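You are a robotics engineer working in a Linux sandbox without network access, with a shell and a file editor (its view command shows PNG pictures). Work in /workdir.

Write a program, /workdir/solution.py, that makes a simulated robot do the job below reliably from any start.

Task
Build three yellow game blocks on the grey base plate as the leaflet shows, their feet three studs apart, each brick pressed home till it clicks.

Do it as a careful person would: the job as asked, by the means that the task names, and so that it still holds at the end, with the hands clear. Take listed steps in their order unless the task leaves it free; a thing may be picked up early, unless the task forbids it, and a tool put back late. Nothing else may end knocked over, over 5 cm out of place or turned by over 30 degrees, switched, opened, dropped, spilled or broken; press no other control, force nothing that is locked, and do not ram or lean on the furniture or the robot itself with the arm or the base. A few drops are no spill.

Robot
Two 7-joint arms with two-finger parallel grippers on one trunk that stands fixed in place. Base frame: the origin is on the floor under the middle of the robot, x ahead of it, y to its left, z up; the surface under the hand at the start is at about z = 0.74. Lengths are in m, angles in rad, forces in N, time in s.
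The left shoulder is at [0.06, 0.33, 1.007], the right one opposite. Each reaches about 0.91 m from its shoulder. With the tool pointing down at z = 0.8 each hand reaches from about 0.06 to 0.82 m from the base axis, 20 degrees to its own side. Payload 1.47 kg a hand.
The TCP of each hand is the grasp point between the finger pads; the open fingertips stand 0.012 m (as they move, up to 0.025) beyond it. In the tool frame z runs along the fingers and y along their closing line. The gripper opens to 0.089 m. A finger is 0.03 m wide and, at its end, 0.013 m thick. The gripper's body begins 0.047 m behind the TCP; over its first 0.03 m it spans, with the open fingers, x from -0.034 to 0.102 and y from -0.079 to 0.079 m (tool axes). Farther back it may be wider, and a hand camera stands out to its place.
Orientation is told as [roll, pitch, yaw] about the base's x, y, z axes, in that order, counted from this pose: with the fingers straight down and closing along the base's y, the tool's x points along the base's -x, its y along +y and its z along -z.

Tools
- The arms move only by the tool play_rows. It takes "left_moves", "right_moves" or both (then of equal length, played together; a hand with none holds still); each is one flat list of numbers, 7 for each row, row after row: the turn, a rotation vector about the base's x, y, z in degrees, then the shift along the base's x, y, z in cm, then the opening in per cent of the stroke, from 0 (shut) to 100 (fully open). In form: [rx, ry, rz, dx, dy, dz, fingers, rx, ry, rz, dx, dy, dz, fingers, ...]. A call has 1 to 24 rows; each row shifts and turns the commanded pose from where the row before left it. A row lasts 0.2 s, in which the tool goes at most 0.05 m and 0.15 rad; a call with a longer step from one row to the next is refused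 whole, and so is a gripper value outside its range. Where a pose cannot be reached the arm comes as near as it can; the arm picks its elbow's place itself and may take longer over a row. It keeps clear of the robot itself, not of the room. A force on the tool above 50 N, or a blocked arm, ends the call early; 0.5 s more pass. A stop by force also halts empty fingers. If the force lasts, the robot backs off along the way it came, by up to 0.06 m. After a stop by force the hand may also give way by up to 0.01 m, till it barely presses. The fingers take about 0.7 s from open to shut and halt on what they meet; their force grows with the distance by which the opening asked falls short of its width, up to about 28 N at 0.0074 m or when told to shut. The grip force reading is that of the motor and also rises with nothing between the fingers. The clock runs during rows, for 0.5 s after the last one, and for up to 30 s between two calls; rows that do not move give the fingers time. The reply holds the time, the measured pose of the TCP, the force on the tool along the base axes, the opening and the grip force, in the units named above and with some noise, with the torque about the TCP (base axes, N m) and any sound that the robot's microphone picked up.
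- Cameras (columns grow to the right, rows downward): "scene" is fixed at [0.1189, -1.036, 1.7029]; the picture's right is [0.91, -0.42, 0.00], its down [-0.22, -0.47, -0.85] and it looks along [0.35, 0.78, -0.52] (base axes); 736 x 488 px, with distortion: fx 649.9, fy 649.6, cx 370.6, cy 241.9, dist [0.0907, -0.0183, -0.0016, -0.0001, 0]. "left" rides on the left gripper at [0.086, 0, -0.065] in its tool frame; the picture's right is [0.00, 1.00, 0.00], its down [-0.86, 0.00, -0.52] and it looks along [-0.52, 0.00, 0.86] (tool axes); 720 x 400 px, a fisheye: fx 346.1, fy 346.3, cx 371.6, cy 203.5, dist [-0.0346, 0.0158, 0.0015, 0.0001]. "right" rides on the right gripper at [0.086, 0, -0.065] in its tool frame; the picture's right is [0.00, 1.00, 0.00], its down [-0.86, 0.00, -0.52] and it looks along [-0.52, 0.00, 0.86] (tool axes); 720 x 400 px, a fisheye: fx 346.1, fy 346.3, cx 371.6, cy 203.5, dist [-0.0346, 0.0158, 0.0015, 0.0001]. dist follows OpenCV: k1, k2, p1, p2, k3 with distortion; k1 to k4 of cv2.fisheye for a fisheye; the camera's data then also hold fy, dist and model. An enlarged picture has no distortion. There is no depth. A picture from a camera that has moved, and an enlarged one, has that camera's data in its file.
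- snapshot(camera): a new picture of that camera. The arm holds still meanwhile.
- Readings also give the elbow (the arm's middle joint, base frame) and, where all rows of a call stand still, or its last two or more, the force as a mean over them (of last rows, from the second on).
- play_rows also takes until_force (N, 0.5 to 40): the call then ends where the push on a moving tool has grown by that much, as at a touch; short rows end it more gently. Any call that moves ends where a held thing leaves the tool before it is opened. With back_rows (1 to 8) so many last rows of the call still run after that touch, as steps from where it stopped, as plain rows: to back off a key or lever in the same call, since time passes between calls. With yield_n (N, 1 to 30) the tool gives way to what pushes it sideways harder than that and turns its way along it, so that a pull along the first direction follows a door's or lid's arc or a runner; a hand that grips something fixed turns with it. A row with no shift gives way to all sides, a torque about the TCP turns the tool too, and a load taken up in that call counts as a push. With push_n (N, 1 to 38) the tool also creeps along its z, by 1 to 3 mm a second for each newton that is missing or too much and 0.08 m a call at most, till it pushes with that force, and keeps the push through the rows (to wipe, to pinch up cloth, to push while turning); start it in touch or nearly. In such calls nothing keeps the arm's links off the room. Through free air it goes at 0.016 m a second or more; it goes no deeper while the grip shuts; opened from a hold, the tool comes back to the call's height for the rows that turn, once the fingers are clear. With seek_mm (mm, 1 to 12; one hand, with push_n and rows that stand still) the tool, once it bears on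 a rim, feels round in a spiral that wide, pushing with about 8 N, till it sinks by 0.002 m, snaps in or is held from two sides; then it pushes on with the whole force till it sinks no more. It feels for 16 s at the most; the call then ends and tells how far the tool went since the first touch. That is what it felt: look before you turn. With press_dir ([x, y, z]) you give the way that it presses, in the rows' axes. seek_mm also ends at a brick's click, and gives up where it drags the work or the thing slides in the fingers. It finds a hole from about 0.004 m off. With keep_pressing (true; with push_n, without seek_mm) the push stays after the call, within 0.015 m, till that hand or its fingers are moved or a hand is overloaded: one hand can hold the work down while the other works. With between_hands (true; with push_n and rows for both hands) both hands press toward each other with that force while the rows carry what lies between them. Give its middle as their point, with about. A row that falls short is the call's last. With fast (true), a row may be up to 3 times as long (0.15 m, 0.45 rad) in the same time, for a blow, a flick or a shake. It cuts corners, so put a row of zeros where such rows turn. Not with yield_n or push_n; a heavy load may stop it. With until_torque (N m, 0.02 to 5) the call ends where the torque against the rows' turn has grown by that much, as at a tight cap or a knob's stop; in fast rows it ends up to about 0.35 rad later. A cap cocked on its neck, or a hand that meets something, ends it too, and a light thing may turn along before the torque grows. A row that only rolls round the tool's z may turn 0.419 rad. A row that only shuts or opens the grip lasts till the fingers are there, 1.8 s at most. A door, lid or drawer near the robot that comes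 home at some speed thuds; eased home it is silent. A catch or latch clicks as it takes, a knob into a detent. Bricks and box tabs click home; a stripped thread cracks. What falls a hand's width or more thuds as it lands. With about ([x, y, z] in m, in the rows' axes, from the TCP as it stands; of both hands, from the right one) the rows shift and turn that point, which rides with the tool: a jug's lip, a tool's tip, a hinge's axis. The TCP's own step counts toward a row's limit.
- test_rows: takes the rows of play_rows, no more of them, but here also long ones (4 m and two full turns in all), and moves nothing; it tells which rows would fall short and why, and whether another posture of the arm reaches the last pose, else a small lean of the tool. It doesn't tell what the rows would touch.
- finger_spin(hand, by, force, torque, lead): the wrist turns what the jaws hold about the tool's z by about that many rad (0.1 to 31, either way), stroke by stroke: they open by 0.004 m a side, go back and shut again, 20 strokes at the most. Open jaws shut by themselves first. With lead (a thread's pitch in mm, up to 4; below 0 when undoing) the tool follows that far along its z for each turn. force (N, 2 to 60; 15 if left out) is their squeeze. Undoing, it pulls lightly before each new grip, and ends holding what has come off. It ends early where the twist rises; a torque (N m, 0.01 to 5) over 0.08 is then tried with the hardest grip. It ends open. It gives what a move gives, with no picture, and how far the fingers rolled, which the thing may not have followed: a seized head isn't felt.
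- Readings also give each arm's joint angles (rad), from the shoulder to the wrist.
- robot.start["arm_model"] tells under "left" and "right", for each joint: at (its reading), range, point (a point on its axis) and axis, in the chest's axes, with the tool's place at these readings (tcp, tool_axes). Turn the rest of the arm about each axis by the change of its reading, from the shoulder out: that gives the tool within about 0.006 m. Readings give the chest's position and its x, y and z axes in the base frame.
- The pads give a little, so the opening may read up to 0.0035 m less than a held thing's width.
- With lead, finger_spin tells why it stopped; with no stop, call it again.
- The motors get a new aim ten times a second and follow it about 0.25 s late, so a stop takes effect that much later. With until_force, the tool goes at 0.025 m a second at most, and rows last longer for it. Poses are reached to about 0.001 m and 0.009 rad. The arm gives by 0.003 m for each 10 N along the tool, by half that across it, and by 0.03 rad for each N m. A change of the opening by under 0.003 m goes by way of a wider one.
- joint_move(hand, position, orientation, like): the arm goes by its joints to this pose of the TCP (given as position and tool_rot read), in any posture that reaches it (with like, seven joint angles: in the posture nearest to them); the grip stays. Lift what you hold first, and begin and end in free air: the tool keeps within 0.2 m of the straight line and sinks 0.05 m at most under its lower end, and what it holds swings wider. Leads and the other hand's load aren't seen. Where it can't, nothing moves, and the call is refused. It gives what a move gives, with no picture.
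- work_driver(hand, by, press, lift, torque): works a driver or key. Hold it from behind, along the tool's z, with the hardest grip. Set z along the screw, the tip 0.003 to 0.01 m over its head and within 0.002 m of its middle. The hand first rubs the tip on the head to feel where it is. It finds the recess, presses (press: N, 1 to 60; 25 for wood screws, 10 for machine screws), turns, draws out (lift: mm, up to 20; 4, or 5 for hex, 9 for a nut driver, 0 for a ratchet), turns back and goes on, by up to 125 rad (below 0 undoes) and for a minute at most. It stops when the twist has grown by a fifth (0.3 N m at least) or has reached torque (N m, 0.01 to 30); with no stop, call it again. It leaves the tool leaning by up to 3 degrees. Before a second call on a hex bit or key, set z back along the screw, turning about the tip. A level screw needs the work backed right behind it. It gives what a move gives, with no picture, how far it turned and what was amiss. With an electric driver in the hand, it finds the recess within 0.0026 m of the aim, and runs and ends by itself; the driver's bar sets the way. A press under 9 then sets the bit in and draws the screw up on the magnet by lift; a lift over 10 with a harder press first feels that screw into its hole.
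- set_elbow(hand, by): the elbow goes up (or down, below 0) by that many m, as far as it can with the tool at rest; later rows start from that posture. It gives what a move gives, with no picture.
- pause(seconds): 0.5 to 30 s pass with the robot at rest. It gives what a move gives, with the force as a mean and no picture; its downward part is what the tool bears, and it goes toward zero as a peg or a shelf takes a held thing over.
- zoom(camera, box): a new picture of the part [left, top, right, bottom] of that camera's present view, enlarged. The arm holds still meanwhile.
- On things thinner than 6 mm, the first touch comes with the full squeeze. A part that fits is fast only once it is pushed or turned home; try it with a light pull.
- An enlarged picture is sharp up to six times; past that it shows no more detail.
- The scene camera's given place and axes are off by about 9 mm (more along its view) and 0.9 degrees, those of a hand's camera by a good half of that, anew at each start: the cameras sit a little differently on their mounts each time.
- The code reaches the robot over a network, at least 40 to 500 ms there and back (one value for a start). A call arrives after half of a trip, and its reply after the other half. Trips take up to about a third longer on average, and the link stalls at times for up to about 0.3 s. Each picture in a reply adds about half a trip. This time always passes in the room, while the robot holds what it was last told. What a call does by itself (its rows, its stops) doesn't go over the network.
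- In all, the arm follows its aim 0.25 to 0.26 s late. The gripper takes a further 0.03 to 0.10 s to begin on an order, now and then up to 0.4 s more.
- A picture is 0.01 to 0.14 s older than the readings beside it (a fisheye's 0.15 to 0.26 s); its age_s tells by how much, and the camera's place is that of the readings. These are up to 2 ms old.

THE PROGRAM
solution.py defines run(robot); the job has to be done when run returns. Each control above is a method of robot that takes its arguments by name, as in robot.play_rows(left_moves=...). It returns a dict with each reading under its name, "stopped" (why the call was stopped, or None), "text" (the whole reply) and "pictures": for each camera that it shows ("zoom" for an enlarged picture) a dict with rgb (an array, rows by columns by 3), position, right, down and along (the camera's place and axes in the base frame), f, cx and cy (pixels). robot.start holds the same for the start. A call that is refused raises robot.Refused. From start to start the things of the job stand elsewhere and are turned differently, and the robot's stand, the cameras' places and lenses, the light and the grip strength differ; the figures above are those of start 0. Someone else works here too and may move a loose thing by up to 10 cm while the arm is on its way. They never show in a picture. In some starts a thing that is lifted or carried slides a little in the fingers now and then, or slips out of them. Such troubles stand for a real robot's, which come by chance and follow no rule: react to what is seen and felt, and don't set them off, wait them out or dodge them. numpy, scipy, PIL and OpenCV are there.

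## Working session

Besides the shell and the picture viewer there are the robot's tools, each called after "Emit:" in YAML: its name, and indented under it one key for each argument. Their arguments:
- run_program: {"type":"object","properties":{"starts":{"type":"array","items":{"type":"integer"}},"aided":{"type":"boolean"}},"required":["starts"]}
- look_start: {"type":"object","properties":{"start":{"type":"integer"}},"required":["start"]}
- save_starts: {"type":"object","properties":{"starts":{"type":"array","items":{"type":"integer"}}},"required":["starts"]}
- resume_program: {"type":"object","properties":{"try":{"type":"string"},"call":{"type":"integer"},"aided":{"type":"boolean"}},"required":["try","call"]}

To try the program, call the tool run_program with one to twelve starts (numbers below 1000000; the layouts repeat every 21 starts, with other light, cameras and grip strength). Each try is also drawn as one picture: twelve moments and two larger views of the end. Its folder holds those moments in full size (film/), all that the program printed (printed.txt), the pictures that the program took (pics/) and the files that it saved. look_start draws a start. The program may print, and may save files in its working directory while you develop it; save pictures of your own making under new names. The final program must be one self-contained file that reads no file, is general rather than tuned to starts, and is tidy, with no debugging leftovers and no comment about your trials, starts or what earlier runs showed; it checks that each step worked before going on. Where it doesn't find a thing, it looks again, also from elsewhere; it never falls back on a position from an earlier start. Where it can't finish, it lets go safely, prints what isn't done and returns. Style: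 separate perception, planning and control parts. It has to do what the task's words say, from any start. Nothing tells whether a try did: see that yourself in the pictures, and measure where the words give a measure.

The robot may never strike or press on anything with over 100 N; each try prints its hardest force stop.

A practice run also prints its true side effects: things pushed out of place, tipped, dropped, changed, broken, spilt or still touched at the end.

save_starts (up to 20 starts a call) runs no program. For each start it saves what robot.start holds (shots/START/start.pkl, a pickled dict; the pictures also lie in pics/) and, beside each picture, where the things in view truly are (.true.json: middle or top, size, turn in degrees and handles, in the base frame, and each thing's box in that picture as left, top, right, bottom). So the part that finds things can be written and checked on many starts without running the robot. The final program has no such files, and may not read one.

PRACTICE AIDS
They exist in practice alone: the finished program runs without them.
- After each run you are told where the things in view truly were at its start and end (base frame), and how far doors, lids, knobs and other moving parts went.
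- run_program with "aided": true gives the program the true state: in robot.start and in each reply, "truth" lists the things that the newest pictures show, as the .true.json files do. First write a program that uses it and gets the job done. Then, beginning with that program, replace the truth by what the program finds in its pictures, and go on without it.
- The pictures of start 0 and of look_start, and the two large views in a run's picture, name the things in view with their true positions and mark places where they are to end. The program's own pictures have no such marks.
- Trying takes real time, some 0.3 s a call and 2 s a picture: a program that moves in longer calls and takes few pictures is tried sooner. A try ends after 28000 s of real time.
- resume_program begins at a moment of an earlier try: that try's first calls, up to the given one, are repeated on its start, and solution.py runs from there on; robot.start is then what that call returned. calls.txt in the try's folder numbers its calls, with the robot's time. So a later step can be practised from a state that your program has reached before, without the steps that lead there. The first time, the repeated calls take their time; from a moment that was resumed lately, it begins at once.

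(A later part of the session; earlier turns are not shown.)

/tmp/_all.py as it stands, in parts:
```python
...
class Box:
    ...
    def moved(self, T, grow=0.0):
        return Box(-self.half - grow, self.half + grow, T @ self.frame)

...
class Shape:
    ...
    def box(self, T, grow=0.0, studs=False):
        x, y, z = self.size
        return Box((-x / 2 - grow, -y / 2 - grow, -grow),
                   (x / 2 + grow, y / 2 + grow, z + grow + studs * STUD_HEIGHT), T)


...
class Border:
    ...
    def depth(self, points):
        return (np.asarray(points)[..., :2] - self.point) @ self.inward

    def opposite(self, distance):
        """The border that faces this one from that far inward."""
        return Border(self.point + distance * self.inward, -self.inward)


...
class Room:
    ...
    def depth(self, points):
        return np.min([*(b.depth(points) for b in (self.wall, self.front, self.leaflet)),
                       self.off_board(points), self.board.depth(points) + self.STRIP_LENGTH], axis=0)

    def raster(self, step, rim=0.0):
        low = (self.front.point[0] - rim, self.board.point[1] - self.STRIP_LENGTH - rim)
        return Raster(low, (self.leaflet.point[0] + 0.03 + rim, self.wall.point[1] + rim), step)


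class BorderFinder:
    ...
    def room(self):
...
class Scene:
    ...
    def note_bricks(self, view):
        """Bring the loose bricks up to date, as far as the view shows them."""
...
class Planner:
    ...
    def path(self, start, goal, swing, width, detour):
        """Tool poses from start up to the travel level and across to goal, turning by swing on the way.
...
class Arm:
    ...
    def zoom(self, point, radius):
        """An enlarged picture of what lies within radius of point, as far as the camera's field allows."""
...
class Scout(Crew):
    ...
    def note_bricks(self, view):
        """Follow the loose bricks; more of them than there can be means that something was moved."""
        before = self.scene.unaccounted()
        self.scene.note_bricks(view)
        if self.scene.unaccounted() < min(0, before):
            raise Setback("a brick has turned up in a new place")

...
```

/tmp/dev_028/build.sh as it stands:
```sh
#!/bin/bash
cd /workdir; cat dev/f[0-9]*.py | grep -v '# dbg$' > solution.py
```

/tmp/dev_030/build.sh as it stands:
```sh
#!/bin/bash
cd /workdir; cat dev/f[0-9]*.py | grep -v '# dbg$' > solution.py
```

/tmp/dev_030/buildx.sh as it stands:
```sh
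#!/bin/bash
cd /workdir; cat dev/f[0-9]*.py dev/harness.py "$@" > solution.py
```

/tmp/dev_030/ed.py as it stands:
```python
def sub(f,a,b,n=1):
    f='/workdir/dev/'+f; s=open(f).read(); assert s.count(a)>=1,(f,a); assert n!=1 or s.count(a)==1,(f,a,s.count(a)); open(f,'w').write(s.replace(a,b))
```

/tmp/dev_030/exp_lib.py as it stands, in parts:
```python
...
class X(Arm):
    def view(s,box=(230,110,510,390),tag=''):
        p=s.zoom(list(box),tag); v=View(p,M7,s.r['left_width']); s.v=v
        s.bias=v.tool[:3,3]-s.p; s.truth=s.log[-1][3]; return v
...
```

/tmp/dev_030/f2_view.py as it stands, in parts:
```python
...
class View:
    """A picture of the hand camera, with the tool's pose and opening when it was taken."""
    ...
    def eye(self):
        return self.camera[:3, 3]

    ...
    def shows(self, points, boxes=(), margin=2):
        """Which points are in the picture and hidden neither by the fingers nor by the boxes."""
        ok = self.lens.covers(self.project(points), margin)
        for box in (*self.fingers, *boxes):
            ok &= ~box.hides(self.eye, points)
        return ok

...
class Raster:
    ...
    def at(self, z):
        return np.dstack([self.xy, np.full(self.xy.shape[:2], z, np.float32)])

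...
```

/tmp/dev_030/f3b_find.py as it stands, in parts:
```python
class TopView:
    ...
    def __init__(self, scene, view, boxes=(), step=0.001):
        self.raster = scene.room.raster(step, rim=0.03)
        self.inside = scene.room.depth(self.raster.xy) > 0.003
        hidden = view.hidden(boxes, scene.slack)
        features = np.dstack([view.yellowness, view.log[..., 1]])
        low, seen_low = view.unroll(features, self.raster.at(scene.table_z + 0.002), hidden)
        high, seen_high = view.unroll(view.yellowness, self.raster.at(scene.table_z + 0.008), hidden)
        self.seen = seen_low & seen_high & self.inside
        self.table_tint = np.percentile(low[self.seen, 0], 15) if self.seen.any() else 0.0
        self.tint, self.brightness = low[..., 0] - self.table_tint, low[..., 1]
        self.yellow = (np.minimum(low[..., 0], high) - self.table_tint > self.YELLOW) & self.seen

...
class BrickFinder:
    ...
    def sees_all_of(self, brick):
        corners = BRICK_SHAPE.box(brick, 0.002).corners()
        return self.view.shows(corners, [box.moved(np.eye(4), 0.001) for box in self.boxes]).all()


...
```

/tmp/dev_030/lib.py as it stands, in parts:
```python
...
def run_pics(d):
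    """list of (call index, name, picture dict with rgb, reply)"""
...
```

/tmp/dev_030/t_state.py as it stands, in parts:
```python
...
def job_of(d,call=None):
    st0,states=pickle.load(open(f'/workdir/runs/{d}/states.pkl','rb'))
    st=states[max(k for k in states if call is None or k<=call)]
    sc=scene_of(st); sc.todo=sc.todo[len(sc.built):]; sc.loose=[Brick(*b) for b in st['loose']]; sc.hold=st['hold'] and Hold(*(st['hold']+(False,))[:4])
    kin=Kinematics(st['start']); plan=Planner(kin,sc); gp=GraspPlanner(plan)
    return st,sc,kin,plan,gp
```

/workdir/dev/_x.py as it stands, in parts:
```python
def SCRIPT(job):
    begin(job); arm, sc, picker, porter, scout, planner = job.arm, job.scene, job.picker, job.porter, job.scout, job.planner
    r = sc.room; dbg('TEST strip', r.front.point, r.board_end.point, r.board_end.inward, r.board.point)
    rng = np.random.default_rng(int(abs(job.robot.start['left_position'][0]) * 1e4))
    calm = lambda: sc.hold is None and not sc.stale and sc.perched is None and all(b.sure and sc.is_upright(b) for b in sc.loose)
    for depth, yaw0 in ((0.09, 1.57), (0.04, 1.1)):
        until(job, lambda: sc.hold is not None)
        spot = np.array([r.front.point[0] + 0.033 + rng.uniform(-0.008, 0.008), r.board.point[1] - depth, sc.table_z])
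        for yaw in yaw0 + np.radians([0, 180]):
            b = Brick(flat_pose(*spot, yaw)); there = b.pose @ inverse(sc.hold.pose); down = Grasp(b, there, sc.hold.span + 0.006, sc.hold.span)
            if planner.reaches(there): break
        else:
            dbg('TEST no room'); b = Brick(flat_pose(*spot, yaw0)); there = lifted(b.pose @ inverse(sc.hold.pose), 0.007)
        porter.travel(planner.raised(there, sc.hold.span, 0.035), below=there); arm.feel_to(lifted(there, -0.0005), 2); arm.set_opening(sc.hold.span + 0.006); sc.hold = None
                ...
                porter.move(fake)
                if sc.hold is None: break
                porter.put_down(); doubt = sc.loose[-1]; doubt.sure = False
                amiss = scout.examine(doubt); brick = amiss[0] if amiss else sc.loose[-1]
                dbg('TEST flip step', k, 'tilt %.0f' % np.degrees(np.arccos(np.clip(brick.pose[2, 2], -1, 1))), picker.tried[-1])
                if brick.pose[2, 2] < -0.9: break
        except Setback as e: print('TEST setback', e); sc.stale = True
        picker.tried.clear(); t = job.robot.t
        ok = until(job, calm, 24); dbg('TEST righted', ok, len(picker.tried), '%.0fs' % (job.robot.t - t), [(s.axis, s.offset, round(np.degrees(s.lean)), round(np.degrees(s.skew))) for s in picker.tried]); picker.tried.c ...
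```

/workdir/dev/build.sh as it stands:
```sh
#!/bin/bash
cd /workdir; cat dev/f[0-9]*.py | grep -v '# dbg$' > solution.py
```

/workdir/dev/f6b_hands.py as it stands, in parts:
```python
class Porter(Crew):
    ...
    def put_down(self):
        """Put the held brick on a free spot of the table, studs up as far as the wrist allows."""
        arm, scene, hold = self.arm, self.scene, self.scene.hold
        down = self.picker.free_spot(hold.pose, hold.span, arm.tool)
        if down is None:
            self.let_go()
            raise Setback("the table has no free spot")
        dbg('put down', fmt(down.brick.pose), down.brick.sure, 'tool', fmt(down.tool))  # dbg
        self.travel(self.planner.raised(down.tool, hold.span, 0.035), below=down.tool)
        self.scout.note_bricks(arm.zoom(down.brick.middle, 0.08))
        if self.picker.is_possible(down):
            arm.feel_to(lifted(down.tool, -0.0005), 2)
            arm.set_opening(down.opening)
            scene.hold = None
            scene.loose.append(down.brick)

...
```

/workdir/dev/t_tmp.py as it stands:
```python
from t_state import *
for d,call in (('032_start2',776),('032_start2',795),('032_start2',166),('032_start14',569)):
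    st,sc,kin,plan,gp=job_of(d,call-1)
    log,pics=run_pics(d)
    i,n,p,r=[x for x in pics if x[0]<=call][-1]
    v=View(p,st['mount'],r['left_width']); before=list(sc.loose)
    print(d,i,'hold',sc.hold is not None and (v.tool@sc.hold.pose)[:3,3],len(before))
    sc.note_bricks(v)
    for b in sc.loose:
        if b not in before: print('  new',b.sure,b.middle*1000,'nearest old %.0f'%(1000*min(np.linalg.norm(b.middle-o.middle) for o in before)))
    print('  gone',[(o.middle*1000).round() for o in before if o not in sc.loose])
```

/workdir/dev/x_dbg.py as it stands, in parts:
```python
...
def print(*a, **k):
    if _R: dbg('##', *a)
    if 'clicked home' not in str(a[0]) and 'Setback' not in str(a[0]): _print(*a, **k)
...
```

View /workdir/pics/v.png

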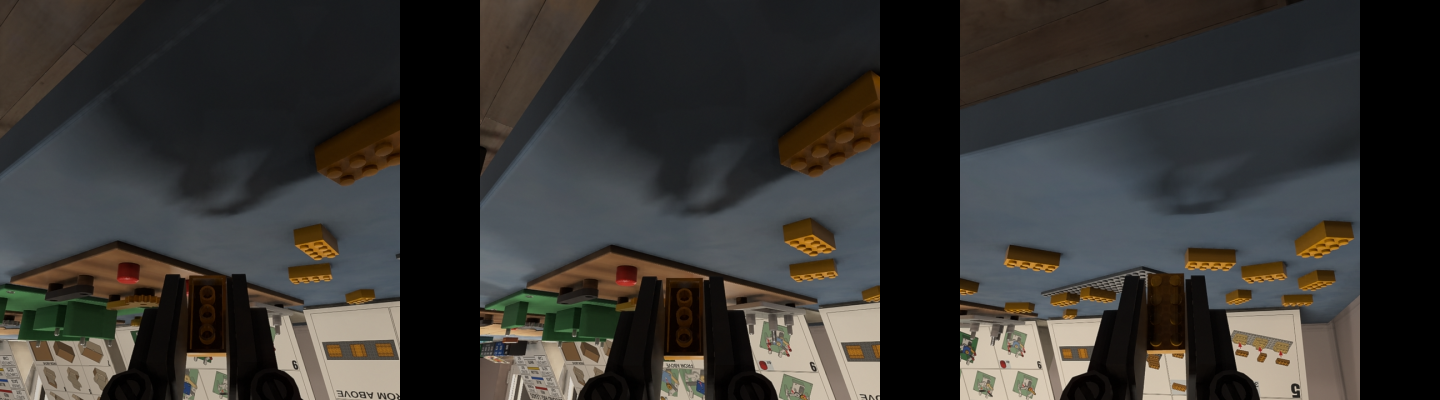

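```bash
cd /workdir; sed -n 1,135p dev/f2_view.py; cat dev/f3e_stray.py
```

```text
# ============================================================================================
# Perception: pictures, and fitting the edges of known parts to them
# ============================================================================================

_TILT = np.arcsin(0.5176)
NOMINAL_MOUNT = pose((0.0863, 0, -0.0647), np.array([[0, -np.cos(_TILT), -np.sin(_TILT)],
                                                    [1, 0, 0],
                                                    [0, -np.sin(_TILT), np.cos(_TILT)]]))


class Lens:
    """A pinhole or fisheye projection."""

    def __init__(self, picture):
        self.focal = np.array([picture["f"], picture.get("fy", picture["f"])])
        self.centre = np.array([picture["cx"], picture["cy"]])
        self.size = np.array(picture["rgb"].shape[1::-1])
        self.fisheye = np.array(picture["dist"]) if picture.get("model") == "fisheye" else None

    def project(self, q):
        """Pixels of points in the camera's frame."""
        if self.fisheye is None:
            xy = q[..., :2] / np.maximum(q[..., 2:], 1e-4)
        else:
            r = np.hypot(q[..., :1], q[..., 1:2]) + 1e-12
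            theta = np.arctan2(r, q[..., 2:])
            xy = q[..., :2] * (theta * np.polyval([*self.fisheye[::-1], 1], theta ** 2) / r)
        return xy * self.focal + self.centre

    def rays(self, uv):
        """Directions in the camera's frame for pixels of an enlarged picture."""
        return np.column_stack([(uv - self.centre) / self.focal, np.ones(len(uv))])

    def covers(self, uv, margin=2):
        ok = (uv > margin).all(axis=-1) & (uv < self.size - 1 - margin).all(axis=-1)
        if self.fisheye is not None:
            ok &= np.linalg.norm((uv - self.centre) / self.focal, axis=-1) < 0.95
        return ok


def sample(image, uv):
    """Bilinear values of image at the pixels uv (any shape)."""
    flat = np.asarray(uv, np.float32).reshape(-1, 2)
    table = np.zeros((len(flat) // 1024 + 1, 1024, 2), np.float32)
    table.reshape(-1, 2)[:len(flat)] = np.clip(flat, -10, 1e4)
    out = cv2.remap(image, table, None, cv2.INTER_LINEAR, borderMode=cv2.BORDER_REPLICATE)
    return out.reshape(-1, *image.shape[2:])[:len(flat)].reshape(*uv.shape[:-1], *image.shape[2:])


class View:
    """A picture of the hand camera, with the tool's pose and opening when it was taken."""

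    def __init__(self, picture, mount, width):
        axes = np.array([picture["right"], picture["down"], picture["along"]]).T
        u, _, vt = np.linalg.svd(axes)
        self.tool = pose(picture["position"], u @ vt) @ inverse(NOMINAL_MOUNT)
        self.mount = mount
        self.lens = Lens(picture)
        self.fingers = [box.moved(self.tool) for box in finger_boxes(width)]
        self.rgb = cv2.GaussianBlur(np.asarray(picture["rgb"], np.float32), (0, 0), 0.8)
        self.log = np.log(self.rgb + 12)
        self.yellowness = (self.log[..., 0] + self.log[..., 1]) / 2 - self.log[..., 2]
        self._orientation = {}

    @property
    def camera(self):
        return self.tool @ self.mount

    @property
    def eye(self):
        return self.camera[:3, 3]

    def project(self, points):
        return self.lens.project(apply(inverse(self.camera), points))

    def scale(self, point):
        """Pixels for each metre at point."""
        return self.lens.focal[0] / np.linalg.norm(point - self.eye)

    def orientation(self, blur):
        """The local direction of edges as (cos, sin) of twice the angle, whatever their contrast."""
        if not self._orientation:
            gx = cv2.Sobel(self.log, cv2.CV_32F, 1, 0, scale=1 / 8)
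            gy = cv2.Sobel(self.log, cv2.CV_32F, 0, 1, scale=1 / 8)
            xx, yy, xy = (cv2.transform(p, np.ones((1, 3))) for p in (gx * gx, gy * gy, gx * gy))
            self._orientation[0] = np.dstack([xx - yy, 2 * xy]) / (xx + yy + 0.03 ** 2)[..., None]
        if blur not in self._orientation:
            self._orientation[blur] = cv2.GaussianBlur(self._orientation[0], (0, 0), blur)
        return self._orientation[blur]

    def shows(self, points, boxes=(), margin=2):
        """Which points are in the picture and hidden neither by the fingers nor by the boxes."""
        ok = self.lens.covers(self.project(points), margin)
        for box in (*self.fingers, *boxes):
            ok &= ~box.hides(self.eye, points)
        return ok

    def silhouettes(self, bodies):
        """An image that is 1 where one of the convex bodies, given by points, is and 0 elsewhere."""
        mask = np.zeros(self.rgb.shape[:2], np.uint8)
        for points in bodies:
            q = apply(inverse(self.camera), points)
            uv = self.lens.project(q[q[:, 2] > 0.005])
            if len(uv) > 2:
                outline = cv2.convexHull(np.round(np.clip(uv, -5000, 5000) * 16).astype(np.int32))
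                cv2.fillConvexPoly(mask, outline, 1, shift=4)
        return mask.astype(np.float32)

    def unroll(self, image, points, hidden):
        """The values of image where the points are, and whether they can be seen there."""
        uv = self.project(points)
        return sample(image, uv), self.lens.covers(uv) & (sample(hidden, uv) < 0.01)

    def hidden(self, boxes=(), slack=0.001):
        """An image of what the fingers and the boxes cover, all grown by slack."""
        grown = [box.moved(np.eye(4), slack) for box in (*self.fingers, *boxes)]
        return self.silhouettes([box.corners() if self.lens.fisheye is None else box.skin(0.02) for box in grown])


class Raster:
    """A grid of square cells over the table; rows run along x and columns along y."""

    def __init__(self, low, high, step):
        self.step = step
        self.x, self.y = (np.arange(a, b, step, dtype=np.float32) for a, b in zip(low, high))
        self.xy = np.stack(np.meshgrid(self.x, self.y, indexing="ij"), axis=-1)

    def part(self, window):
        cells = self.xy[window]
        return Raster(cells[0, 0], cells[-1, -1] + self.step / 2, self.step)

    def at(self, z):
        return np.dstack([self.xy, np.full(self.xy.shape[:2], z, np.float32)])


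class StrayFinder:
    """Finds bricks in any pose, from the yellow in some enlarged views that nothing known explains."""

    HALF = (BRICK + UP * STUD_HEIGHT / 2) / 2
    MARKS = Box(-HALF, HALF).skin(0.0081)
    FAR = 0.004                 # a larger misfit counts no more than this

    def __init__(self, scene, views, point, radius):
        self.scene, self.views = scene, views
        self.raster = Raster(point[:2] - radius - 0.03, point[:2] + radius + 0.03, 0.001)
        self.floor = scene.floor(self.raster)
        self.random = np.random.default_rng(0)
        self.known = [*scene.built_boxes(0.0005),
                      *(BRICK_SHAPE.box(brick.pose, 0.002, studs=True) for brick in scene.loose if brick.sure)]
        cells = self.raster.at(scene.table_z)[::3, ::3].reshape(-1, 3)
        cells = cells[scene.room.depth(cells) > 0.003]
        self.yellow, self.off_yellow = [], []
        for view in views:
            yellow = (view.yellowness - TopView(scene, view).table_tint > TopView.YELLOW) | (view.rgb[..., 0] > 240)
            possible = (yellow | (view.hidden() > 0)).astype(np.uint8)
            self.yellow.append(yellow & (view.silhouettes([cells]) > 0))
            self.off_yellow.append(cv2.distanceTransform(1 - possible, cv2.DIST_L2, 3) / view.scale(point))
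        cells = cells[np.linalg.norm(cells[:, :2] - point[:2], axis=1) < radius]
        cells[:, 2] = sample(self.floor, self.raster.pixels(cells[:, :2]))
        self.places = np.concatenate([cells + UP * height for height in (0.005, 0.009, 0.013)])

    def unexplained(self):
        """For each view, an image that is 1 where it is yellow for no known reason."""
        images = []
        for view, yellow in zip(self.views, self.yellow):
            image = (yellow & (view.hidden(self.known, 0.0005) == 0)).astype(np.uint8)
            images.append(cv2.morphologyEx(image, cv2.MORPH_OPEN, np.ones((4, 4), np.uint8)))
        return images

    def seed(self, images):
        """A point inside an unexplained brick, or None."""
        votes = np.zeros(len(self.places))
        for view, image, off in zip(self.views, images, self.off_yellow):
            uv = view.project(self.places)
            near = cv2.GaussianBlur(image.astype(np.float32), (0, 0), 0.003 * view.scale(self.places[0]))
            seen = view.lens.covers(uv)
            votes += np.where(seen, np.sqrt(sample(near, uv)) - sample(off, uv) / 0.001, -0.5)
        return self.places[votes.argmax()] if votes.max() > 0.35 * len(self.views) else None

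    def grazing_rays(self, images, seed):
        """Origins and directions of rays that touch the rim of the unexplained yellow near seed."""
        origins, directions = [], []
        for view, image in zip(self.views, images):
            uv = np.argwhere(image > cv2.erode(image, np.ones((3, 3), np.uint8)))[:, ::-1]
            uv = uv[np.linalg.norm(uv - view.project(seed), axis=1) < 0.028 * view.scale(seed)]
            rays = view.lens.rays(uv[self.random.permutation(len(uv))[:40]]) @ view.camera[:3, :3].T
            directions.extend(rays)
            origins.extend([view.eye] * len(rays))
        return np.array(origins), np.array(directions)

    def misfits(self, middles, turns, rays):
        """For each candidate: how far it stands out of the yellow, leaves yellow uncovered, and floats."""
        marks = middles[:, None] + self.MARKS @ turns.transpose(0, 2, 1)
        outside = np.mean([np.minimum(sample(off, view.project(marks)), self.FAR).mean(axis=1)
                           for view, off in zip(self.views, self.off_yellow)], axis=0)
        afloat = np.abs((marks[..., 2] - sample(self.floor, self.raster.pixels(marks[..., :2]))).min(axis=1))
        origins, directions = (rays[0] - middles[:, None]) @ turns, rays[1] @ turns
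        j, k = [1, 2, 0], [2, 0, 1]
        passes = (np.abs(np.cross(origins, directions)) - self.HALF[j] * np.abs(directions[..., k])
                  - self.HALF[k] * np.abs(directions[..., j])) / (np.hypot(directions[..., j], directions[..., k]) + 1e-9)
        return 3 * outside + np.clip(passes.max(axis=2), 0, self.FAR).mean(axis=1) + 0.1 * afloat

    def candidates(self, seed, rays):
        """A few different poses that fit the yellow, bred from many random ones."""
        random, count = self.random, 2400
        faces = Rotation.from_rotvec(np.pi / 2 * np.array([(0, 0, 0), (1, 0, 0), (0, 1, 0)]))[random.choice([0, 0, 1, 1, 2], count)]
        turns = (Rotation.from_rotvec(UP * random.uniform(0, np.pi, (count, 1))) * faces).as_matrix()
        middles = np.tile(seed, (count, 1))
        for spread in 0.8 ** np.arange(14):
            sizes = spread * random.uniform(0, 1, (len(middles), 1)) * (np.arange(len(middles)) >= 120)[:, None]
            middles = middles + 0.007 * sizes * random.normal(size=middles.shape)
            turns = Rotation.from_rotvec(0.6 * sizes * random.normal(size=middles.shape)).as_matrix() @ turns
            best = np.tile(np.argsort(self.misfits(middles, turns, rays))[:120], 12)
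            middles, turns = middles[best], turns[best]
        chosen = []
        for middle, R in zip(middles[:120], turns[:120]):
            if all(np.linalg.norm(middle - m) > 0.0015 or np.abs(np.diag(R.T @ r)).min() < 0.99 for m, r in chosen):
                chosen.append((middle, R))
        return [pose(middle, R @ turn([flip, 0, 0])) @ pose(-UP * self.HALF[2]) for middle, R in chosen[:3] for flip in (0, np.pi)]

    def refined(self, guess):
        """The evidence of the edges for a brick near guess, and that brick."""
        place = guess
        for reaches in ((8, 5, 3), (4, 3, 2, 2)):
            outlines = [o for o in (Outline(view, place, ONE_BRICK, self.known) for view in self.views) if len(o) > 10]
            if len(outlines) < 2:
                return -np.inf, Brick(guess, False)
            place = fit_pose(outlines, place, ANYHOW, reaches)
        agreement = np.concatenate([o.agreement(place) for o in outlines])
        new = all(box.distance(Brick(place).middle) > 0 for box in self.known)
        sure = agreement.mean() > GOOD_FIT and len(agreement) > 200 and new
        return (agreement - 0.2).sum(), Brick(place if sure else guess, sure)

    def by_its_yellow(self):
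        """A brick where there is unexplained yellow, or None."""
        images = self.unexplained()
        seed = self.seed(images)
        if seed is None:
            return None
        return max(map(self.refined, self.candidates(seed, self.grazing_rays(images, seed))), key=lambda found: found[0])[1]

    def on_a_block(self):
        """A brick on or near the next seat of a block, where its yellow hardly stands out; or None."""
        found = []
        for slot, height, view in itertools.product(self.scene.todo[:3], (0, STUD_HEIGHT), self.views):
            guess = lifted(self.scene.plate @ slot, height)
            if np.linalg.norm(self.places[:, :2] - guess[:2, 3], axis=1).min() < PITCH:
                guess, quality = fit_brick(view, guess, self.known, 0.004, np.radians([-12, -6, 0, 6, 12]))
                found += [self.refined(guess)] if quality > GOOD_FIT else []
        return max((pair for pair in found if pair[1].sure), key=lambda pair: pair[0], default=(0, None))[1]

    def bricks(self, most):
        """The bricks found, one after another."""
        for _ in range(most):
            brick = self.on_a_block() or self.by_its_yellow()
            if brick is None:
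                return
            self.known.append(BRICK_SHAPE.box(brick.pose, 0.001, studs=True))
            yield brick
```

```bash
cd /workdir; python3 - <<'E'
import sys; sys.path.insert(0,'dev')
from ed import sub
sub('f2_view.py','''    def silhouettes(self, bodies):''','''    def overlooks(self, points):
        """Which points on the table are seen from near and steeply enough to tell what stands there."""
        rays = self.eye - points
        return rays[..., 2] > 1.2 * (rays ** 2).sum(axis=-1)

    def silhouettes(self, bodies):''')
sub('f3b_find.py','''        self.inside = scene.room.depth(self.raster.xy) > 0.003
''','''        inside = (scene.room.depth(self.raster.xy) > 0.003) & view.overlooks(self.raster.at(scene.table_z))
''')
sub('f3b_find.py','seen_low & seen_high & self.inside','seen_low & seen_high & inside')
sub('f3b_find.py','''        return self.view.shows(corners, [box.moved(np.eye(4), 0.001) for box in self.boxes]).all()
''','''        boxes = [box.moved(np.eye(4), 0.001) for box in self.boxes]
        return (self.view.shows(corners, boxes) & self.view.overlooks(corners)).all()
''')
sub('_x.py','''    for depth, yaw0 in ((0.09, 1.57), (0.04, 1.1)):''','''    for depth, yaw0 in ():''')
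E
grep -n "\.inside" dev/f[0-9]*.py; cd dev; python3 t_tmp.py; cat > t_surv.py <<'E'
from t_state import *
for d in sorted(glob.glob('/workdir/runs/0[23]*')):
    d=d.split('/')[-1]
    try: st,sc,kin,plan,gp=job_of(d,60)
    except Exception: continue
    log,pics=run_pics(d); vs=[View(p,st['mount'],r['left_width']) for i,n,p,r in pics[:6] if n=='left']
    sc.room.board_end=sc.room.front.opposite(0)
    pts=sc.room.raster(0.005).at(sc.table_z); ins=sc.room.depth(pts)>0.003
    seen=sum(1*(v.shows(pts)&v.overlooks(pts)) for v in vs); seen0=sum(1*(v.shows(pts)) for v in vs)
    print(d,len(vs),(seen[ins]==0).sum(),(seen0[ins]==0).sum(),ins.sum(),end=' | ')
E
python3 t_surv.py; cd ..; ./dev/buildx.sh dev/x_dbg.py dev/x_lib.py dev/_x.py
```

```text
032_start2 776 hold [0.513 0.129 0.79 ] 12
  new False [501.074 143.234 744.403] nearest old 55
  new False [523.313 104.972 744.403] nearest old 79
  gone [array([586., 153., 744.])]
032_start2 795 hold [0.512 0.13  0.791] 12
  new False [503.229 144.561 744.403] nearest old 57
  new False [520.482 111.089 744.403] nearest old 78
  gone [array([586., 154., 744.])]
032_start2 166 hold False 13
  new False [503.288 373.636 744.403] nearest old 66
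  gone [array([485., 437., 744.])]
032_start14 569 hold [0.513 0.07  0.791] 12
  gone []
025_start7 3 0 0 7360 | 026_start3 3 0 0 7680 | 028_start21 3 0 0 7518 | 028_start22 3 0 0 7804 | 028_start25 3 0 0 7912 | 028_start27 3 0 0 7434 | 028_start28 3 0 0 7360 | 028_start33 3 0 0 7102 | 029_start3 3 0 0 7716 | 029_start7 3 0 0 7360 | 030_start1 3 0 0 7772 | 030_start14 3 0 0 7648 | 030_start5 3 0 0 8100 | 030_start9 3 0 0 7452 | 031_start14 3 0 0 7680 | 031_start2 3 0 0 7478 | 032_start14 3 0 0 7644 | 032_start2 3 0 0 7475 | 
```

```bash
cd /workdir; python3 - <<'E'
import sys; sys.path.insert(0,'dev')
from ed import sub
sub('f6b_hands.py','''        self.scout.note_bricks(arm.zoom(down.brick.middle, 0.08))
''','''        if (arm.tool @ arm.mount)[2, 2] < -0.7:         # the camera looks down enough
            self.scout.note_bricks(arm.zoom(down.brick.middle, 0.08))
''')
E
./dev/buildx.sh dev/x_dbg.py dev/x_lib.py dev/_x.py
```

```text
(no output)
```

Emit:
run_program:
  starts: [10,13]
  aided: true

```text
start 10: the program ran to its end; ended at 742 s after 395 calls; force stops 0; side effects: none; picture: runs/033_start10/film.png
truly, at the start (base frame, m): grey base plate middle [0.531, 0.379, 0.742], turned -15.0 degrees; yellow two-by-four brick middle [0.577, 0.464, 0.746], turned -22.0 degrees; yellow two-by-four brick middle [0.61, 0.156, 0.746], turned -115.0 degrees; yellow two-by-four brick middle [0.655, 0.255, 0.746], turned -48.0 degrees; yellow two-by-four brick middle [0.562, 0.229, 0.746], turned -151.0 degrees; yellow two-by-four brick middle [0.681, 0.165, 0.746], turned -109.0 degrees; yellow two-by-four brick middle [0.488, 0.18, 0.746], turned 47.0 degrees; yellow two-by-four brick middle [0.695, 0.227, 0.746], turned 88.0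 degrees; yellow two-by-four brick middle [0.739, 0.29, 0.746], turned 133.0 degrees; yellow two-by-four brick middle [0.794, 0.227, 0.746], turned 131.0 degrees; yellow two-by-four brick middle [0.729, 0.474, 0.746], turned 180.0 degrees; yellow two-by-four brick middle [0.563, 0.509, 0.746], turned -40.0 degrees; yellow two-by-four brick middle [0.75, 0.364, 0.746], turned 21.0 degrees; yellow two-by-four brick middle [0.67, 0.467, 0.746], turned 116.0 degrees; yellow two-by-four brick middle [0.65, 0.402, 0.746], turned 100.0 degrees; yellow two-by-four brick middle [0.488, 0.293, 0.746], turned -118.0 degrees
truly, at the end (base frame, m): grey base plate middle [0.531, 0.379, 0.742], turned -15.0 degrees; yellow two-by-four brick middle [0.577, 0.464, 0.746], turned -22.0 degrees; yellow two-by-four brick middle [0.61, 0.156, 0.746], turned -115.0 degrees; yellow two-by-four brick middle [0.654, 0.255, 0.746], turned -48.0 degrees; yellow two-by-four brick middle [0.562, 0.229, 0.746], turned -151.0 degrees; yellow two-by-four brick middle [0.681, 0.165, 0.746], turned -109.0 degrees; yellow two-by-four brick middle [0.506, 0.164, 0.746], turned 3.0 degrees; yellow two-by-four brick middle [0.625, 0.31, 0.746], turned 71.0 degrees; yellow two-by-four brick middle [0.739, 0.29, 0.746], turned 133.0 degrees; yellow two-by-four brick middle [0.655, 0.326, 0.746], turned 4.0 degrees; yellow two-by-four brick middle [0.729, 0.474, 0.746], turned 180.0 degrees; yellow two-by-four brick middle [0.563, 0.509, 0.746], turned -40.0 degrees; yellow two-by-four brick middle [0.75, 0.364, 0.746], turned 21.0 degrees; yellow two-by-four brick middle [0.67, 0.467, 0.746], turned 116.0 degrees; yellow two-by-four brick middle [0.666, 0.394, 0.746], turned 12.0 degrees; yellow two-by-four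 brick middle [0.488, 0.293, 0.746], turned -118.0 degrees
TEST setback stopped (left hand): the held thing left the tool; the commanded pose is now the measured one

start 13: the program ran to its end; ended at 868 s after 469 calls; force stops 0; side effects: none; picture: runs/033_start13/film.png
truly, at the start (base frame, m): grey base plate middle [0.486, 0.235, 0.742], turned 156.0 degrees; yellow two-by-four brick middle [0.571, 0.339, 0.746], turned 96.0 degrees; yellow two-by-four brick middle [0.677, 0.385, 0.746], turned -8.0 degrees; yellow two-by-four brick middle [0.462, 0.141, 0.746], turned -119.0 degrees; yellow two-by-four brick middle [0.633, 0.259, 0.746], turned -74.0 degrees; yellow two-by-four brick middle [0.608, 0.08, 0.746], turned -36.0 degrees; yellow two-by-four brick middle [0.695, 0.105, 0.746], turned -44.0 degrees; yellow two-by-four brick middle [0.539, 0.143, 0.746], turned 23.0 degrees; yellow two-by-four brick middle [0.733, 0.258, 0.746], turned -45.0 degrees; yellow two-by-four brick middle [0.478, 0.386, 0.746], turned -21.0 degrees; yellow two-by-four brick middle [0.742, 0.367, 0.746], turned -55.0 degrees; yellow two-by-four brick middle [0.672, 0.177, 0.746], turned -103.0 degrees; yellow two-by-four brick middle [0.753, 0.06, 0.746], turned -67.0 degrees; yellow two-by-four brick middle [0.619, 0.332, 0.746], turned 154.0 degrees; yellow two-by-four brick middle [0.453, 0.33, 0.746], turned 113.0 degrees; yellow two-by-four brick middle [0.702, 0.057, 0.746], turned 153.0 degrees
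truly, at the end (base frame, m): grey base plate middle [0.486, 0.235, 0.742], turned 156.0 degrees; yellow two-by-four brick middle [0.574, 0.305, 0.746], turned 6.0 degrees; yellow two-by-four brick middle [0.677, 0.385, 0.746], turned -8.0 degrees; yellow two-by-four brick middle [0.462, 0.141, 0.746], turned -119.0 degrees; yellow two-by-four brick middle [0.633, 0.259, 0.746], turned -74.0 degrees; yellow two-by-four brick middle [0.608, 0.08, 0.746], turned -36.0 degrees; yellow two-by-four brick middle [0.695, 0.105, 0.746], turned -44.0 degrees; yellow two-by-four brick middle [0.539, 0.143, 0.746], turned 23.0 degrees; yellow two-by-four brick middle [0.733, 0.258, 0.746], turned -45.0 degrees; yellow two-by-four brick middle [0.454, 0.363, 0.746], turned -20.0 degrees; yellow two-by-four brick middle [0.742, 0.367, 0.746], turned -55.0 degrees; yellow two-by-four brick middle [0.672, 0.177, 0.746], turned -103.0 degrees; yellow two-by-four brick middle [0.753, 0.06, 0.746], turned -67.0 degrees; yellow two-by-four brick middle [0.655, 0.324, 0.746], turned -25.0 degrees; yellow two-by-four brick middle [0.504, 0.312, 0.746], turned -20.0 degrees; yellow two-by-four brick middle [0.702, 0.057, 0.746], turned 153.0 degrees
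```

```bash
cd /workdir; for d in runs/033_*; do echo $d; cat $d/dbg.txt | grep -E "found|move \[|gripped|put down|Setback|TEST (ri|se)|WAY" | sed -E 's/put down .*\] (True|False) tool \[[^]]*\]/down /; s/move \[[^]]*\]/move /; s/found True \[[^]]*\]//; s/ +/ /g; s/gripped ([0-9.]+) .*/g \1/' | cut -d' ' -f3- | cut -c1-120 | tr '\n' ';' | sed 's/TEST righted/\nRIGHTED/g' | cut -c1-1200; echo; done
```

```text
runs/033_start10
move [138.03 -22. ] 0.032 0.042 1.60;g 0.0314;down [93.34 60. ];tilt 90;move [93.41 -8. ] 0.032 0.042 0.35;g 0.0321;down [93.36 60. ];tilt 177;tilt 177;move [ 93.69 -22. ] 0.032 0.042 1.61;g 0.0316;down [93.57 60. ];tilt 90;move [92.64 -8. ] 0.032 0.042 0.35;g 0.0314;down [92.43 60. ];tilt 0;
RIGHTED True 2 103s [(0, -0.9, -22, 0), (0, -0.6, -8, 0)];move [ 43.43 -22. ] 0.032 0.042 1.60;g 0.0319;down [-91.57 60. ];tilt 91;move [-90.26 -8. ] 0.032 0.042 0.35;g 0.0319;down [-90.28 60. ];tilt 179;tilt 178;move [-88.54 -22. ] 0.032 0.042 1.60;g 0.0322;down [-88.34 60. ];tilt 90;move [-86.33 -8. ] 0.032 0.042 0.36;g 0.0323;down [-86.39 60. ];tilt 0;
RIGHTED True 2 116s [(0, -0.9, -22, 0), (0, -0.6, -8, 0)];move [-115.91 -30. ] 0.016 0.038 1.96;g 0.0167;down [-116.02 60. ];## TEST setback stopped (left hand): the held thing left the tool; the commanded pose is now the measured one;
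RIGHTED True 0 18s [];move [ 11.29 -22. ] 0.032 0.042 1.60;g 0.0318;down [-78.67 60. ];tilt 91;move [-78.3 -8. ] 0.032 0.042 0.35;g 0.0317;down [-78.32 60. ];tilt 180;tilt 180;move [-77.31 -22. ] 0.032 0.042 1.60;g 0.0316;down [-77.14 60. ];tilt 90;move [-76.6 -8. ] 0.032 0.042 0.35;g 0.0316;down [-76.6 60. ];tilt 1;
RIGHTED True 2 116s [(0, -0.9, -22, 0), (0, -0.6, -8, 0)];

runs/033_start13
move [154.43 -30. ] 0.016 0.026 1.74;g 0.0159;down [-115.56 60. ];tilt 90;move [-115.32 -8. ] 0.016 0.026 0.34;g 0.0159;down [-115.39 60. ];tilt 178;tilt 179;move [-25.35 -22. ] 0.032 0.042 1.59;g 0.0315;down [-115.43 60. ];tilt 90;move [-115.04 -8. ] 0.032 0.042 0.35;g 0.0314;down [-115.09 60. ];tilt 1;
RIGHTED True 2 115s [(0, -0.9, -22, 0), (0, -0.6, -8, 0)];move [-156.58 -22. ] 0.032 0.042 1.60;g 0.0314;down [-111.42 60. ];tilt 92;move [-110.86 -8. ] 0.032 0.042 0.35;g 0.032;down [-110.85 60. ];tilt 180;tilt 179;move [-110.74 60. ] 0.032 0.042 1.61;g 0.0317;down [-20.58 -24. ];tilt 91;move [159.95 -8. ] 0.032 0.042 0.36;g 0.0316;down [-110.09 60. ];tilt 0;
RIGHTED True 2 114s [(0, 0.6, 60, 0), (0, -0.6, -8, 0)];move [ 69.01 -22. ] 0.032 0.042 1.60;g 0.0313;down [-20.87 60. ];tilt 91;move [-19.27 -8. ] 0.032 0.042 0.35;g 0.0315;down [-19.31 60. ];tilt 174;tilt 179;move [161.32 -22. ] 0.032 0.042 1.59;g 0.0316;down [-108.68 60. ];tilt 90;move [-109.77 15. ] 0.032 0.042 0.97;g 0.0316;down [-109.89 60. ];tilt 0;
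RIGHTED True 2 116s [(0, -0.9, -22, 0), (0, 0, 15, 0)];move [-173.6 -22. ] 0.032 0.042 1.60;g 0.0314;down [-128.66 60. ];tilt 180;tilt 180;move [-128.9 60. ] 0.032 0.042 1.61;g 0.0317;down [-173.77 -24. ];tilt 89;move [ 6.42 -8. ] 0.032 0.042 0.35;g 0.0318;down [-83.33 60. ];tilt 0;
RIGHTED True 2 114s [(0, 0.6, 60, 0), (0, -0.6, -8, 0)];
```

```bash
cd /workdir; sed -n 138,280p dev/f2_view.py; ./dev/build.sh; cp solution.py /tmp/clean.py; awk 'length>120{print FILENAME": "FNR": "length}' /tmp/clean.py | wc -l; awk 'length>130{print FNR": "length}' /tmp/clean.py; wc -l /tmp/clean.py; python3 - <<'E'
import ast,re,collections
src=open('/tmp/clean.py').read(); t=ast.parse(src)
names=collections.Counter(re.findall(r'[A-Za-z_][A-Za-z_0-9]*',src))
defs=set()
for n in ast.walk(t):
    if isinstance(n,(ast.FunctionDef,ast.ClassDef)): defs.add(n.name)
    if isinstance(n,ast.Name) and isinstance(n.ctx,ast.Store): defs.add(n.id)
    if isinstance(n,ast.Attribute) and isinstance(n.ctx,ast.Store): defs.add(n.attr)
    if isinstance(n,ast.arg): defs.add(n.arg)
print([d for d in defs if names[d]<2])
for f in ast.walk(t):
    if isinstance(f,ast.FunctionDef):
        st={n.id for n in ast.walk(f) if isinstance(n,ast.Name) and isinstance(n.ctx,ast.Store)}|{a.arg for a in f.args.args}
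        ld={n.id for n in ast.walk(f) if isinstance(n,ast.Name) and isinstance(n.ctx,ast.Load)}
        u=st-ld-{'_','self'}
        if u: print(f.name,u)
E
```

```text
    def at(self, z):
        return np.dstack([self.xy, np.full(self.xy.shape[:2], z, np.float32)])

    def pixels(self, xy):
        return (xy - (self.x[0], self.y[0]))[..., ::-1] / self.step

    def rectangle(self, size, yaw, reach):
        """A kernel that is 1 inside a turned rectangle and 0 outside, with a soft rim."""
        cells = np.arange(-int(reach / self.step), int(reach / self.step) + 1) * self.step
        local = np.stack(np.meshgrid(cells, cells, indexing="ij"), axis=-1) @ turn(UP * yaw)[:2, :2]
        depth = (np.asarray(size[:2]) / 2 - np.abs(local)).min(axis=-1)
        return np.clip(depth / self.step + 0.5, 0, 1).astype(np.float32)


class Outline:
    """The edge points of some parts that a view should show, in the frame of their owner.

    parts is a list of (shape, pose in the owner's frame); boxes are other things in the way.
    The edges of a part's lowest face are left out, for their shadows misplace them.
    """

    def __init__(self, view, owner, parts, boxes=()):
        solids = [shape.box(owner @ T, grow=-0.0001) for shape, T in parts]
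        points, tangents, on_stud = [], [], []
        for shape, T in parts:
            world = owner @ T
            sight = apply(inverse(world), view.eye) - shape.points
            sight /= np.linalg.norm(sight, axis=1, keepdims=True)
            ok = np.maximum((sight * shape.normal1).sum(1), (sight * shape.normal2).sum(1)) > 0.15
            ok &= (shape.normal1 + shape.normal2) @ world[2, :3] > -0.6
            higher = [s.box(owner @ t, grow=0.0003, studs=True) for s, t in parts if t[2, 3] > T[2, 3] + 0.001]
            ok[ok] = view.shows(apply(world, shape.points[ok]), [*solids, *higher, *boxes], margin=6)
            points.append(apply(T, shape.points[ok]))
            tangents.append(shape.tangents[ok] @ T[:3, :3].T)
            on_stud.append(shape.on_stud[ok])
        self.view = view
        self.points, self.tangents, self.on_stud = map(np.concatenate, (points, tangents, on_stud))

    def __len__(self):
        return len(self.points)

    def pixels(self, owner):
        """The points' pixels and the edges' normals there."""
        uv = self.view.project(apply(owner, self.points))
        along = self.view.project(apply(owner, self.points + 1e-4 * self.tangents)) - uv
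        along /= np.linalg.norm(along, axis=1, keepdims=True) + 1e-12
        return uv, along[:, ::-1] * (1, -1)

    @staticmethod
    def doubled(n):
        return np.stack([n[:, 0] ** 2 - n[:, 1] ** 2, 2 * n[:, 0] * n[:, 1]], axis=1)

    def agreement(self, owner, blur=0.7):
        """Per point, how well the picture's edge direction agrees with the model's (-1 to 1)."""
        uv, n = self.pixels(owner)
        return (sample(self.view.orientation(blur), uv) * self.doubled(n)).sum(axis=1)

    def quality(self, owner, which=slice(None)):
        """The mean agreement; few points count for less."""
        values = self.agreement(owner)[which]
        return values.sum() / (len(values) + 10)

    def scores(self, owner, candidates, blur, limit=400):
        """The mean agreement for many poses near owner."""
        pick = np.random.default_rng(0).permutation(len(self))[:limit]
        doubled = self.doubled(self.pixels(owner)[1][pick])
        seen = inverse(self.view.camera) @ candidates
        q = self.points[pick] @ seen[:, :3, :3].transpose(0, 2, 1) + seen[:, None, :3, 3]
        found = sample(self.view.orientation(blur), self.view.lens.project(q))
        return (found * doubled).sum(axis=(1, 2)) / (len(pick) + 1)

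    def match(self, owner, reach):
        """Find the picture's edge across each point, within reach pixels."""
        uv, n = self.pixels(owner)
        steps = np.arange(-reach - 1.5, reach + 1.6, 0.5)
        line = uv[:, None] + steps[None, :, None] * n[:, None]
        along = (n[:, ::-1] * (1, -1))[:, None]
        profile = sum(sample(self.view.log, line + s * along) for s in (-1, 0, 1)) / 3
        slope = np.linalg.norm(profile[:, 2:] - profile[:, :-2], axis=2)
        left, mid, right = slope[:, :-2], slope[:, 1:-1], slope[:, 2:]
        steps = steps[2:-2]
        merit = ((mid >= left) & (mid > right)) * mid / (mid + 0.05) * np.exp(-(steps / reach) ** 2)
        best = (np.arange(len(uv)), merit.argmax(axis=1))
        bend = np.minimum(left[best] - 2 * mid[best] + right[best], -1e-9)
        offset = steps[best[1]] + 0.25 * np.clip((left[best] - right[best]) / bend, -1, 1)
        self.normals, self.found = n, uv + offset[:, None] * n
        self.weights = (merit[best] > 0) * mid[best] ** 2 / (mid[best] ** 2 + 0.03 ** 2)

    def errors(self, owner):
        return ((self.view.project(apply(owner, self.points)) - self.found) * self.normals).sum(axis=1)


def fit_edges(outlines, place, spread, reaches=(5, 3, 2, 2)):
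    """Fit parameters, a priori zero with the given spread, so that outlines lie on the pictures' edges.

    place(parameters, outline) gives the pose of an outline's owner.
    """
    spread = np.asarray(spread, float)
    x = np.zeros(len(spread))

    def errors(v):
        return np.concatenate([o.errors(place(v, o)) for o in outlines])

    for reach in reaches:
        for o in outlines:
            o.match(place(x, o), reach)
        weights = np.concatenate([o.weights for o in outlines])
        e = errors(x)
        J = np.stack([(errors(x + d) - e) / 1e-5 for d in 1e-5 * np.eye(len(x))], axis=1) * spread
        step = np.zeros(len(x))
        for _ in range(6):
            w = 0.25 * weights / (1 + ((e + J @ step) / (0.3 * reach)) ** 2)
            step = -np.linalg.solve(J.T @ (J * w[:, None]) + np.eye(len(x)), J.T @ (w * e) + x / spread)
        x = x + step * spread
    return x


ON_THE_TABLE = (0.003, 0.003, 1e-6, 1e-6, 1e-6, 0.05)
LEVEL = (0.003, 0.003, 0.003, 1e-6, 1e-6, 0.05)
ANYHOW = (0.003, 0.003, 0.003, 0.05, 0.05, 0.05)


def fit_pose(outlines, owner, spread, reaches=(5, 3, 2, 2)):
    """Refine the pose of the outlines' owner; spread limits its shifts and turns in its own frame."""
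    return owner @ small_pose(fit_edges(outlines, lambda x, _: owner @ small_pose(x), spread, reaches))


def best_shift(outline, owner, reach, step, yaws, blur):
    """The best of a grid of shifts and turns of owner in its own plane."""
    grid = np.arange(-reach, reach + step / 2, step)
    shifts = np.array([(x, y, 0) for x in grid for y in grid])
    best, best_score = owner, -np.inf
    for yaw in yaws:
        turned = owner @ flat_pose(0, 0, 0, yaw)
        candidates = np.repeat(turned[None], len(shifts), axis=0)
        candidates[:, :3, 3] = apply(owner, shifts)
        scores = outline.scores(turned, candidates, blur)
        if scores.max() > best_score:
            best, best_score = candidates[scores.argmax()], scores.max()
    return best
14
966: 132
979: 131
1954: 137
2307 /tmp/clean.py
['__len__', 'grip_force']
press_home {'arm'}
finish {'arm'}
```

```bash
cd /workdir; grep -n "fit_edges" dev/*.py | cut -c1-120; grep -n "" dev/f[0-9]*.py | grep -v '# dbg$' | awk -F: '{l=$0; sub(/^[^:]*:[^:]*:/,"",l); if (length(l)>120) print $1":"$2":"l}'
```

```text
dev/exp_lib.py:12:    o=Outline(v,T,parts,boxes); x=fit_edges([o],lambda x,o:T@small_pose(x),[.003,.003,.0001,1e-4,1e-4,
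dev/exp_lib.py:17:    o=Outline(v,T,parts); x=fit_edges([o],lambda x,o:T@small_pose(x),[.003,.003,.002,.05,.03,.03],(8,5
dev/exp_lib.py:38:    P,q=fitflat(vs[0],P,PP,boxes=bx); oo=[Outline(v,P,PP,bx) for v in vs]; x=fit_edges(oo,lambda x,o:P
dev/exp_lib.py:39:    B=P@slot; oo=[Outline(v,B,BP) for v in vs]; x=fit_edges(oo,lambda x,o:B@small_pose(x),[.003]*3+[.0
dev/exp_lib.py:46:    B=B.copy(); B[2,3]=z; o=Outline(v,B,BP); x=fit_edges([o],lambda x,o:B@small_pose(x),[.003,.003,1e-
dev/exp_lib.py:48:    bx=[BRICK_SHAPE.box(v.tool@H,0.001,True)]; o=Outline(v,P,parts,bx); x=fit_edges([o],lambda x,o:P@s
dev/exp_lib.py:53:    B=B.copy(); B[2,3]=z; o=Outline(v,B,BP); x=fit_edges([o],lambda x,o:B@small_pose(x),[.003,.003,1e-
dev/f2_view.py:231:def fit_edges(outlines, place, spread, reaches=(5, 3, 2, 2)):
dev/f2_view.py:263:    return owner @ small_pose(fit_edges(outlines, lambda x, _: owner @ small_pose(x), spread, reaches
dev/p_view.py:153:def fit_edges(outlines, place, spread, reaches=(5, 3, 2, 2)):
dev/t2.py:11:            P,q=fitflat(v,P,pp,boxes=bx); o=Outline(v,P,pp,bx); x=fit_edges([o],lambda x,o:P@small_pose(x),
dev/t_cal.py:21:        o=Outline(v,T,parts); x=fit_edges([o],lambda x,o:T@small_pose(x),[.005]*3+[.02]*3); T=T@small_po
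dev/t_cal.py:43:x=fit_edges(os_,place,[.005]*3+[.02]*3+[.005]*3+[.02]*3)
dev/t_cal.py:46:    T=place(x,o); y=fit_edges([o],lambda y,o:T@small_pose(y),[.005]*3+[.02]*3); e=o.errors(T@small_pose(
dev/t_cal.py:82:    y=fit_edges(oo,lambda y,o:T@small_pose(y),[.005]*3+[.001,.001,.02]); T=T@small_pose(y); print(T[:3,3
dev/f3e_stray.py:67:                  - self.HALF[k] * np.abs(directions[..., j])) / (np.hypot(directions[..., j], directions[..., k]) + 1e-9)
dev/f3e_stray.py:73:        faces = Rotation.from_rotvec(np.pi / 2 * np.array([(0, 0, 0), (1, 0, 0), (0, 1, 0)]))[random.choice([0, 0, 1, 1, 2], count)]
dev/f3e_stray.py:86:        return [pose(middle, R @ turn([flip, 0, 0])) @ pose(-UP * self.HALF[2]) for middle, R in chosen[:3] for flip in (0, np.pi)]
dev/f3e_stray.py:107:        return max(map(self.refined, self.candidates(seed, self.grazing_rays(images, seed))), key=lambda found: found[0])[1]
dev/f4b_plan.py:56:                if box.distance(low).min() < 0 or any(part.distance(corners).min() < 0 for part in finger_boxes(width)[:4]):
dev/f4b_plan.py:79:        levels = np.maximum(self.travel_level() + TIP_HEIGHT, beside_board * (self.scene.table_z + self.BOARD_HEIGHT + 0.002))
dev/f4b_plan.py:107:            T = pose(straight + pull * (middle - straight), turn(UP * (yaw_of(start) + s * swing)) @ turn(tilt) @ TOOL_DOWN)
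dev/f4b_plan.py:133:        swings = sorted((short, short - np.copysign(2 * np.pi, short)), key=lambda swing: abs(joints[6] + swing - final[6]))
dev/f4c_pick.py:118:            return grasp.cost + apart(grasp.tool, tool) + 0.03 * abs(wrap(roll + yaw_of(grasp.tool) - yaw_of(tool)) - roll)
dev/f4c_pick.py:203:            length = next((s for s in np.arange(0.025, 0.2, 0.005) if scene.plate_gap(core + s * way).min() > 0.012), 0.2)
dev/f4c_pick.py:218:            yield (tool_pose((*place[:2], height + fingertip_reach(0.0)), np.arctan2(way[1], way[0]) + quarter * np.pi / 2),
dev/f6b_hands.py:54:        scene.hold = Hold(held, arm.width, true, caught=not scene.is_upright(grasp.brick) and scene.plate_gap(grasp.brick.middle) < 0.02)
dev/f7_job.py:129:                print(f"The blocks' tops are {', '.join(f'{1000 * error:.1f}' for error in errors)} mm from their places.")
dev/f7_job.py:140:            print(f"Not done: {len(scene.todo)} of the {len(scene.todo) + len(scene.built)} bricks are not on the plate.")
```

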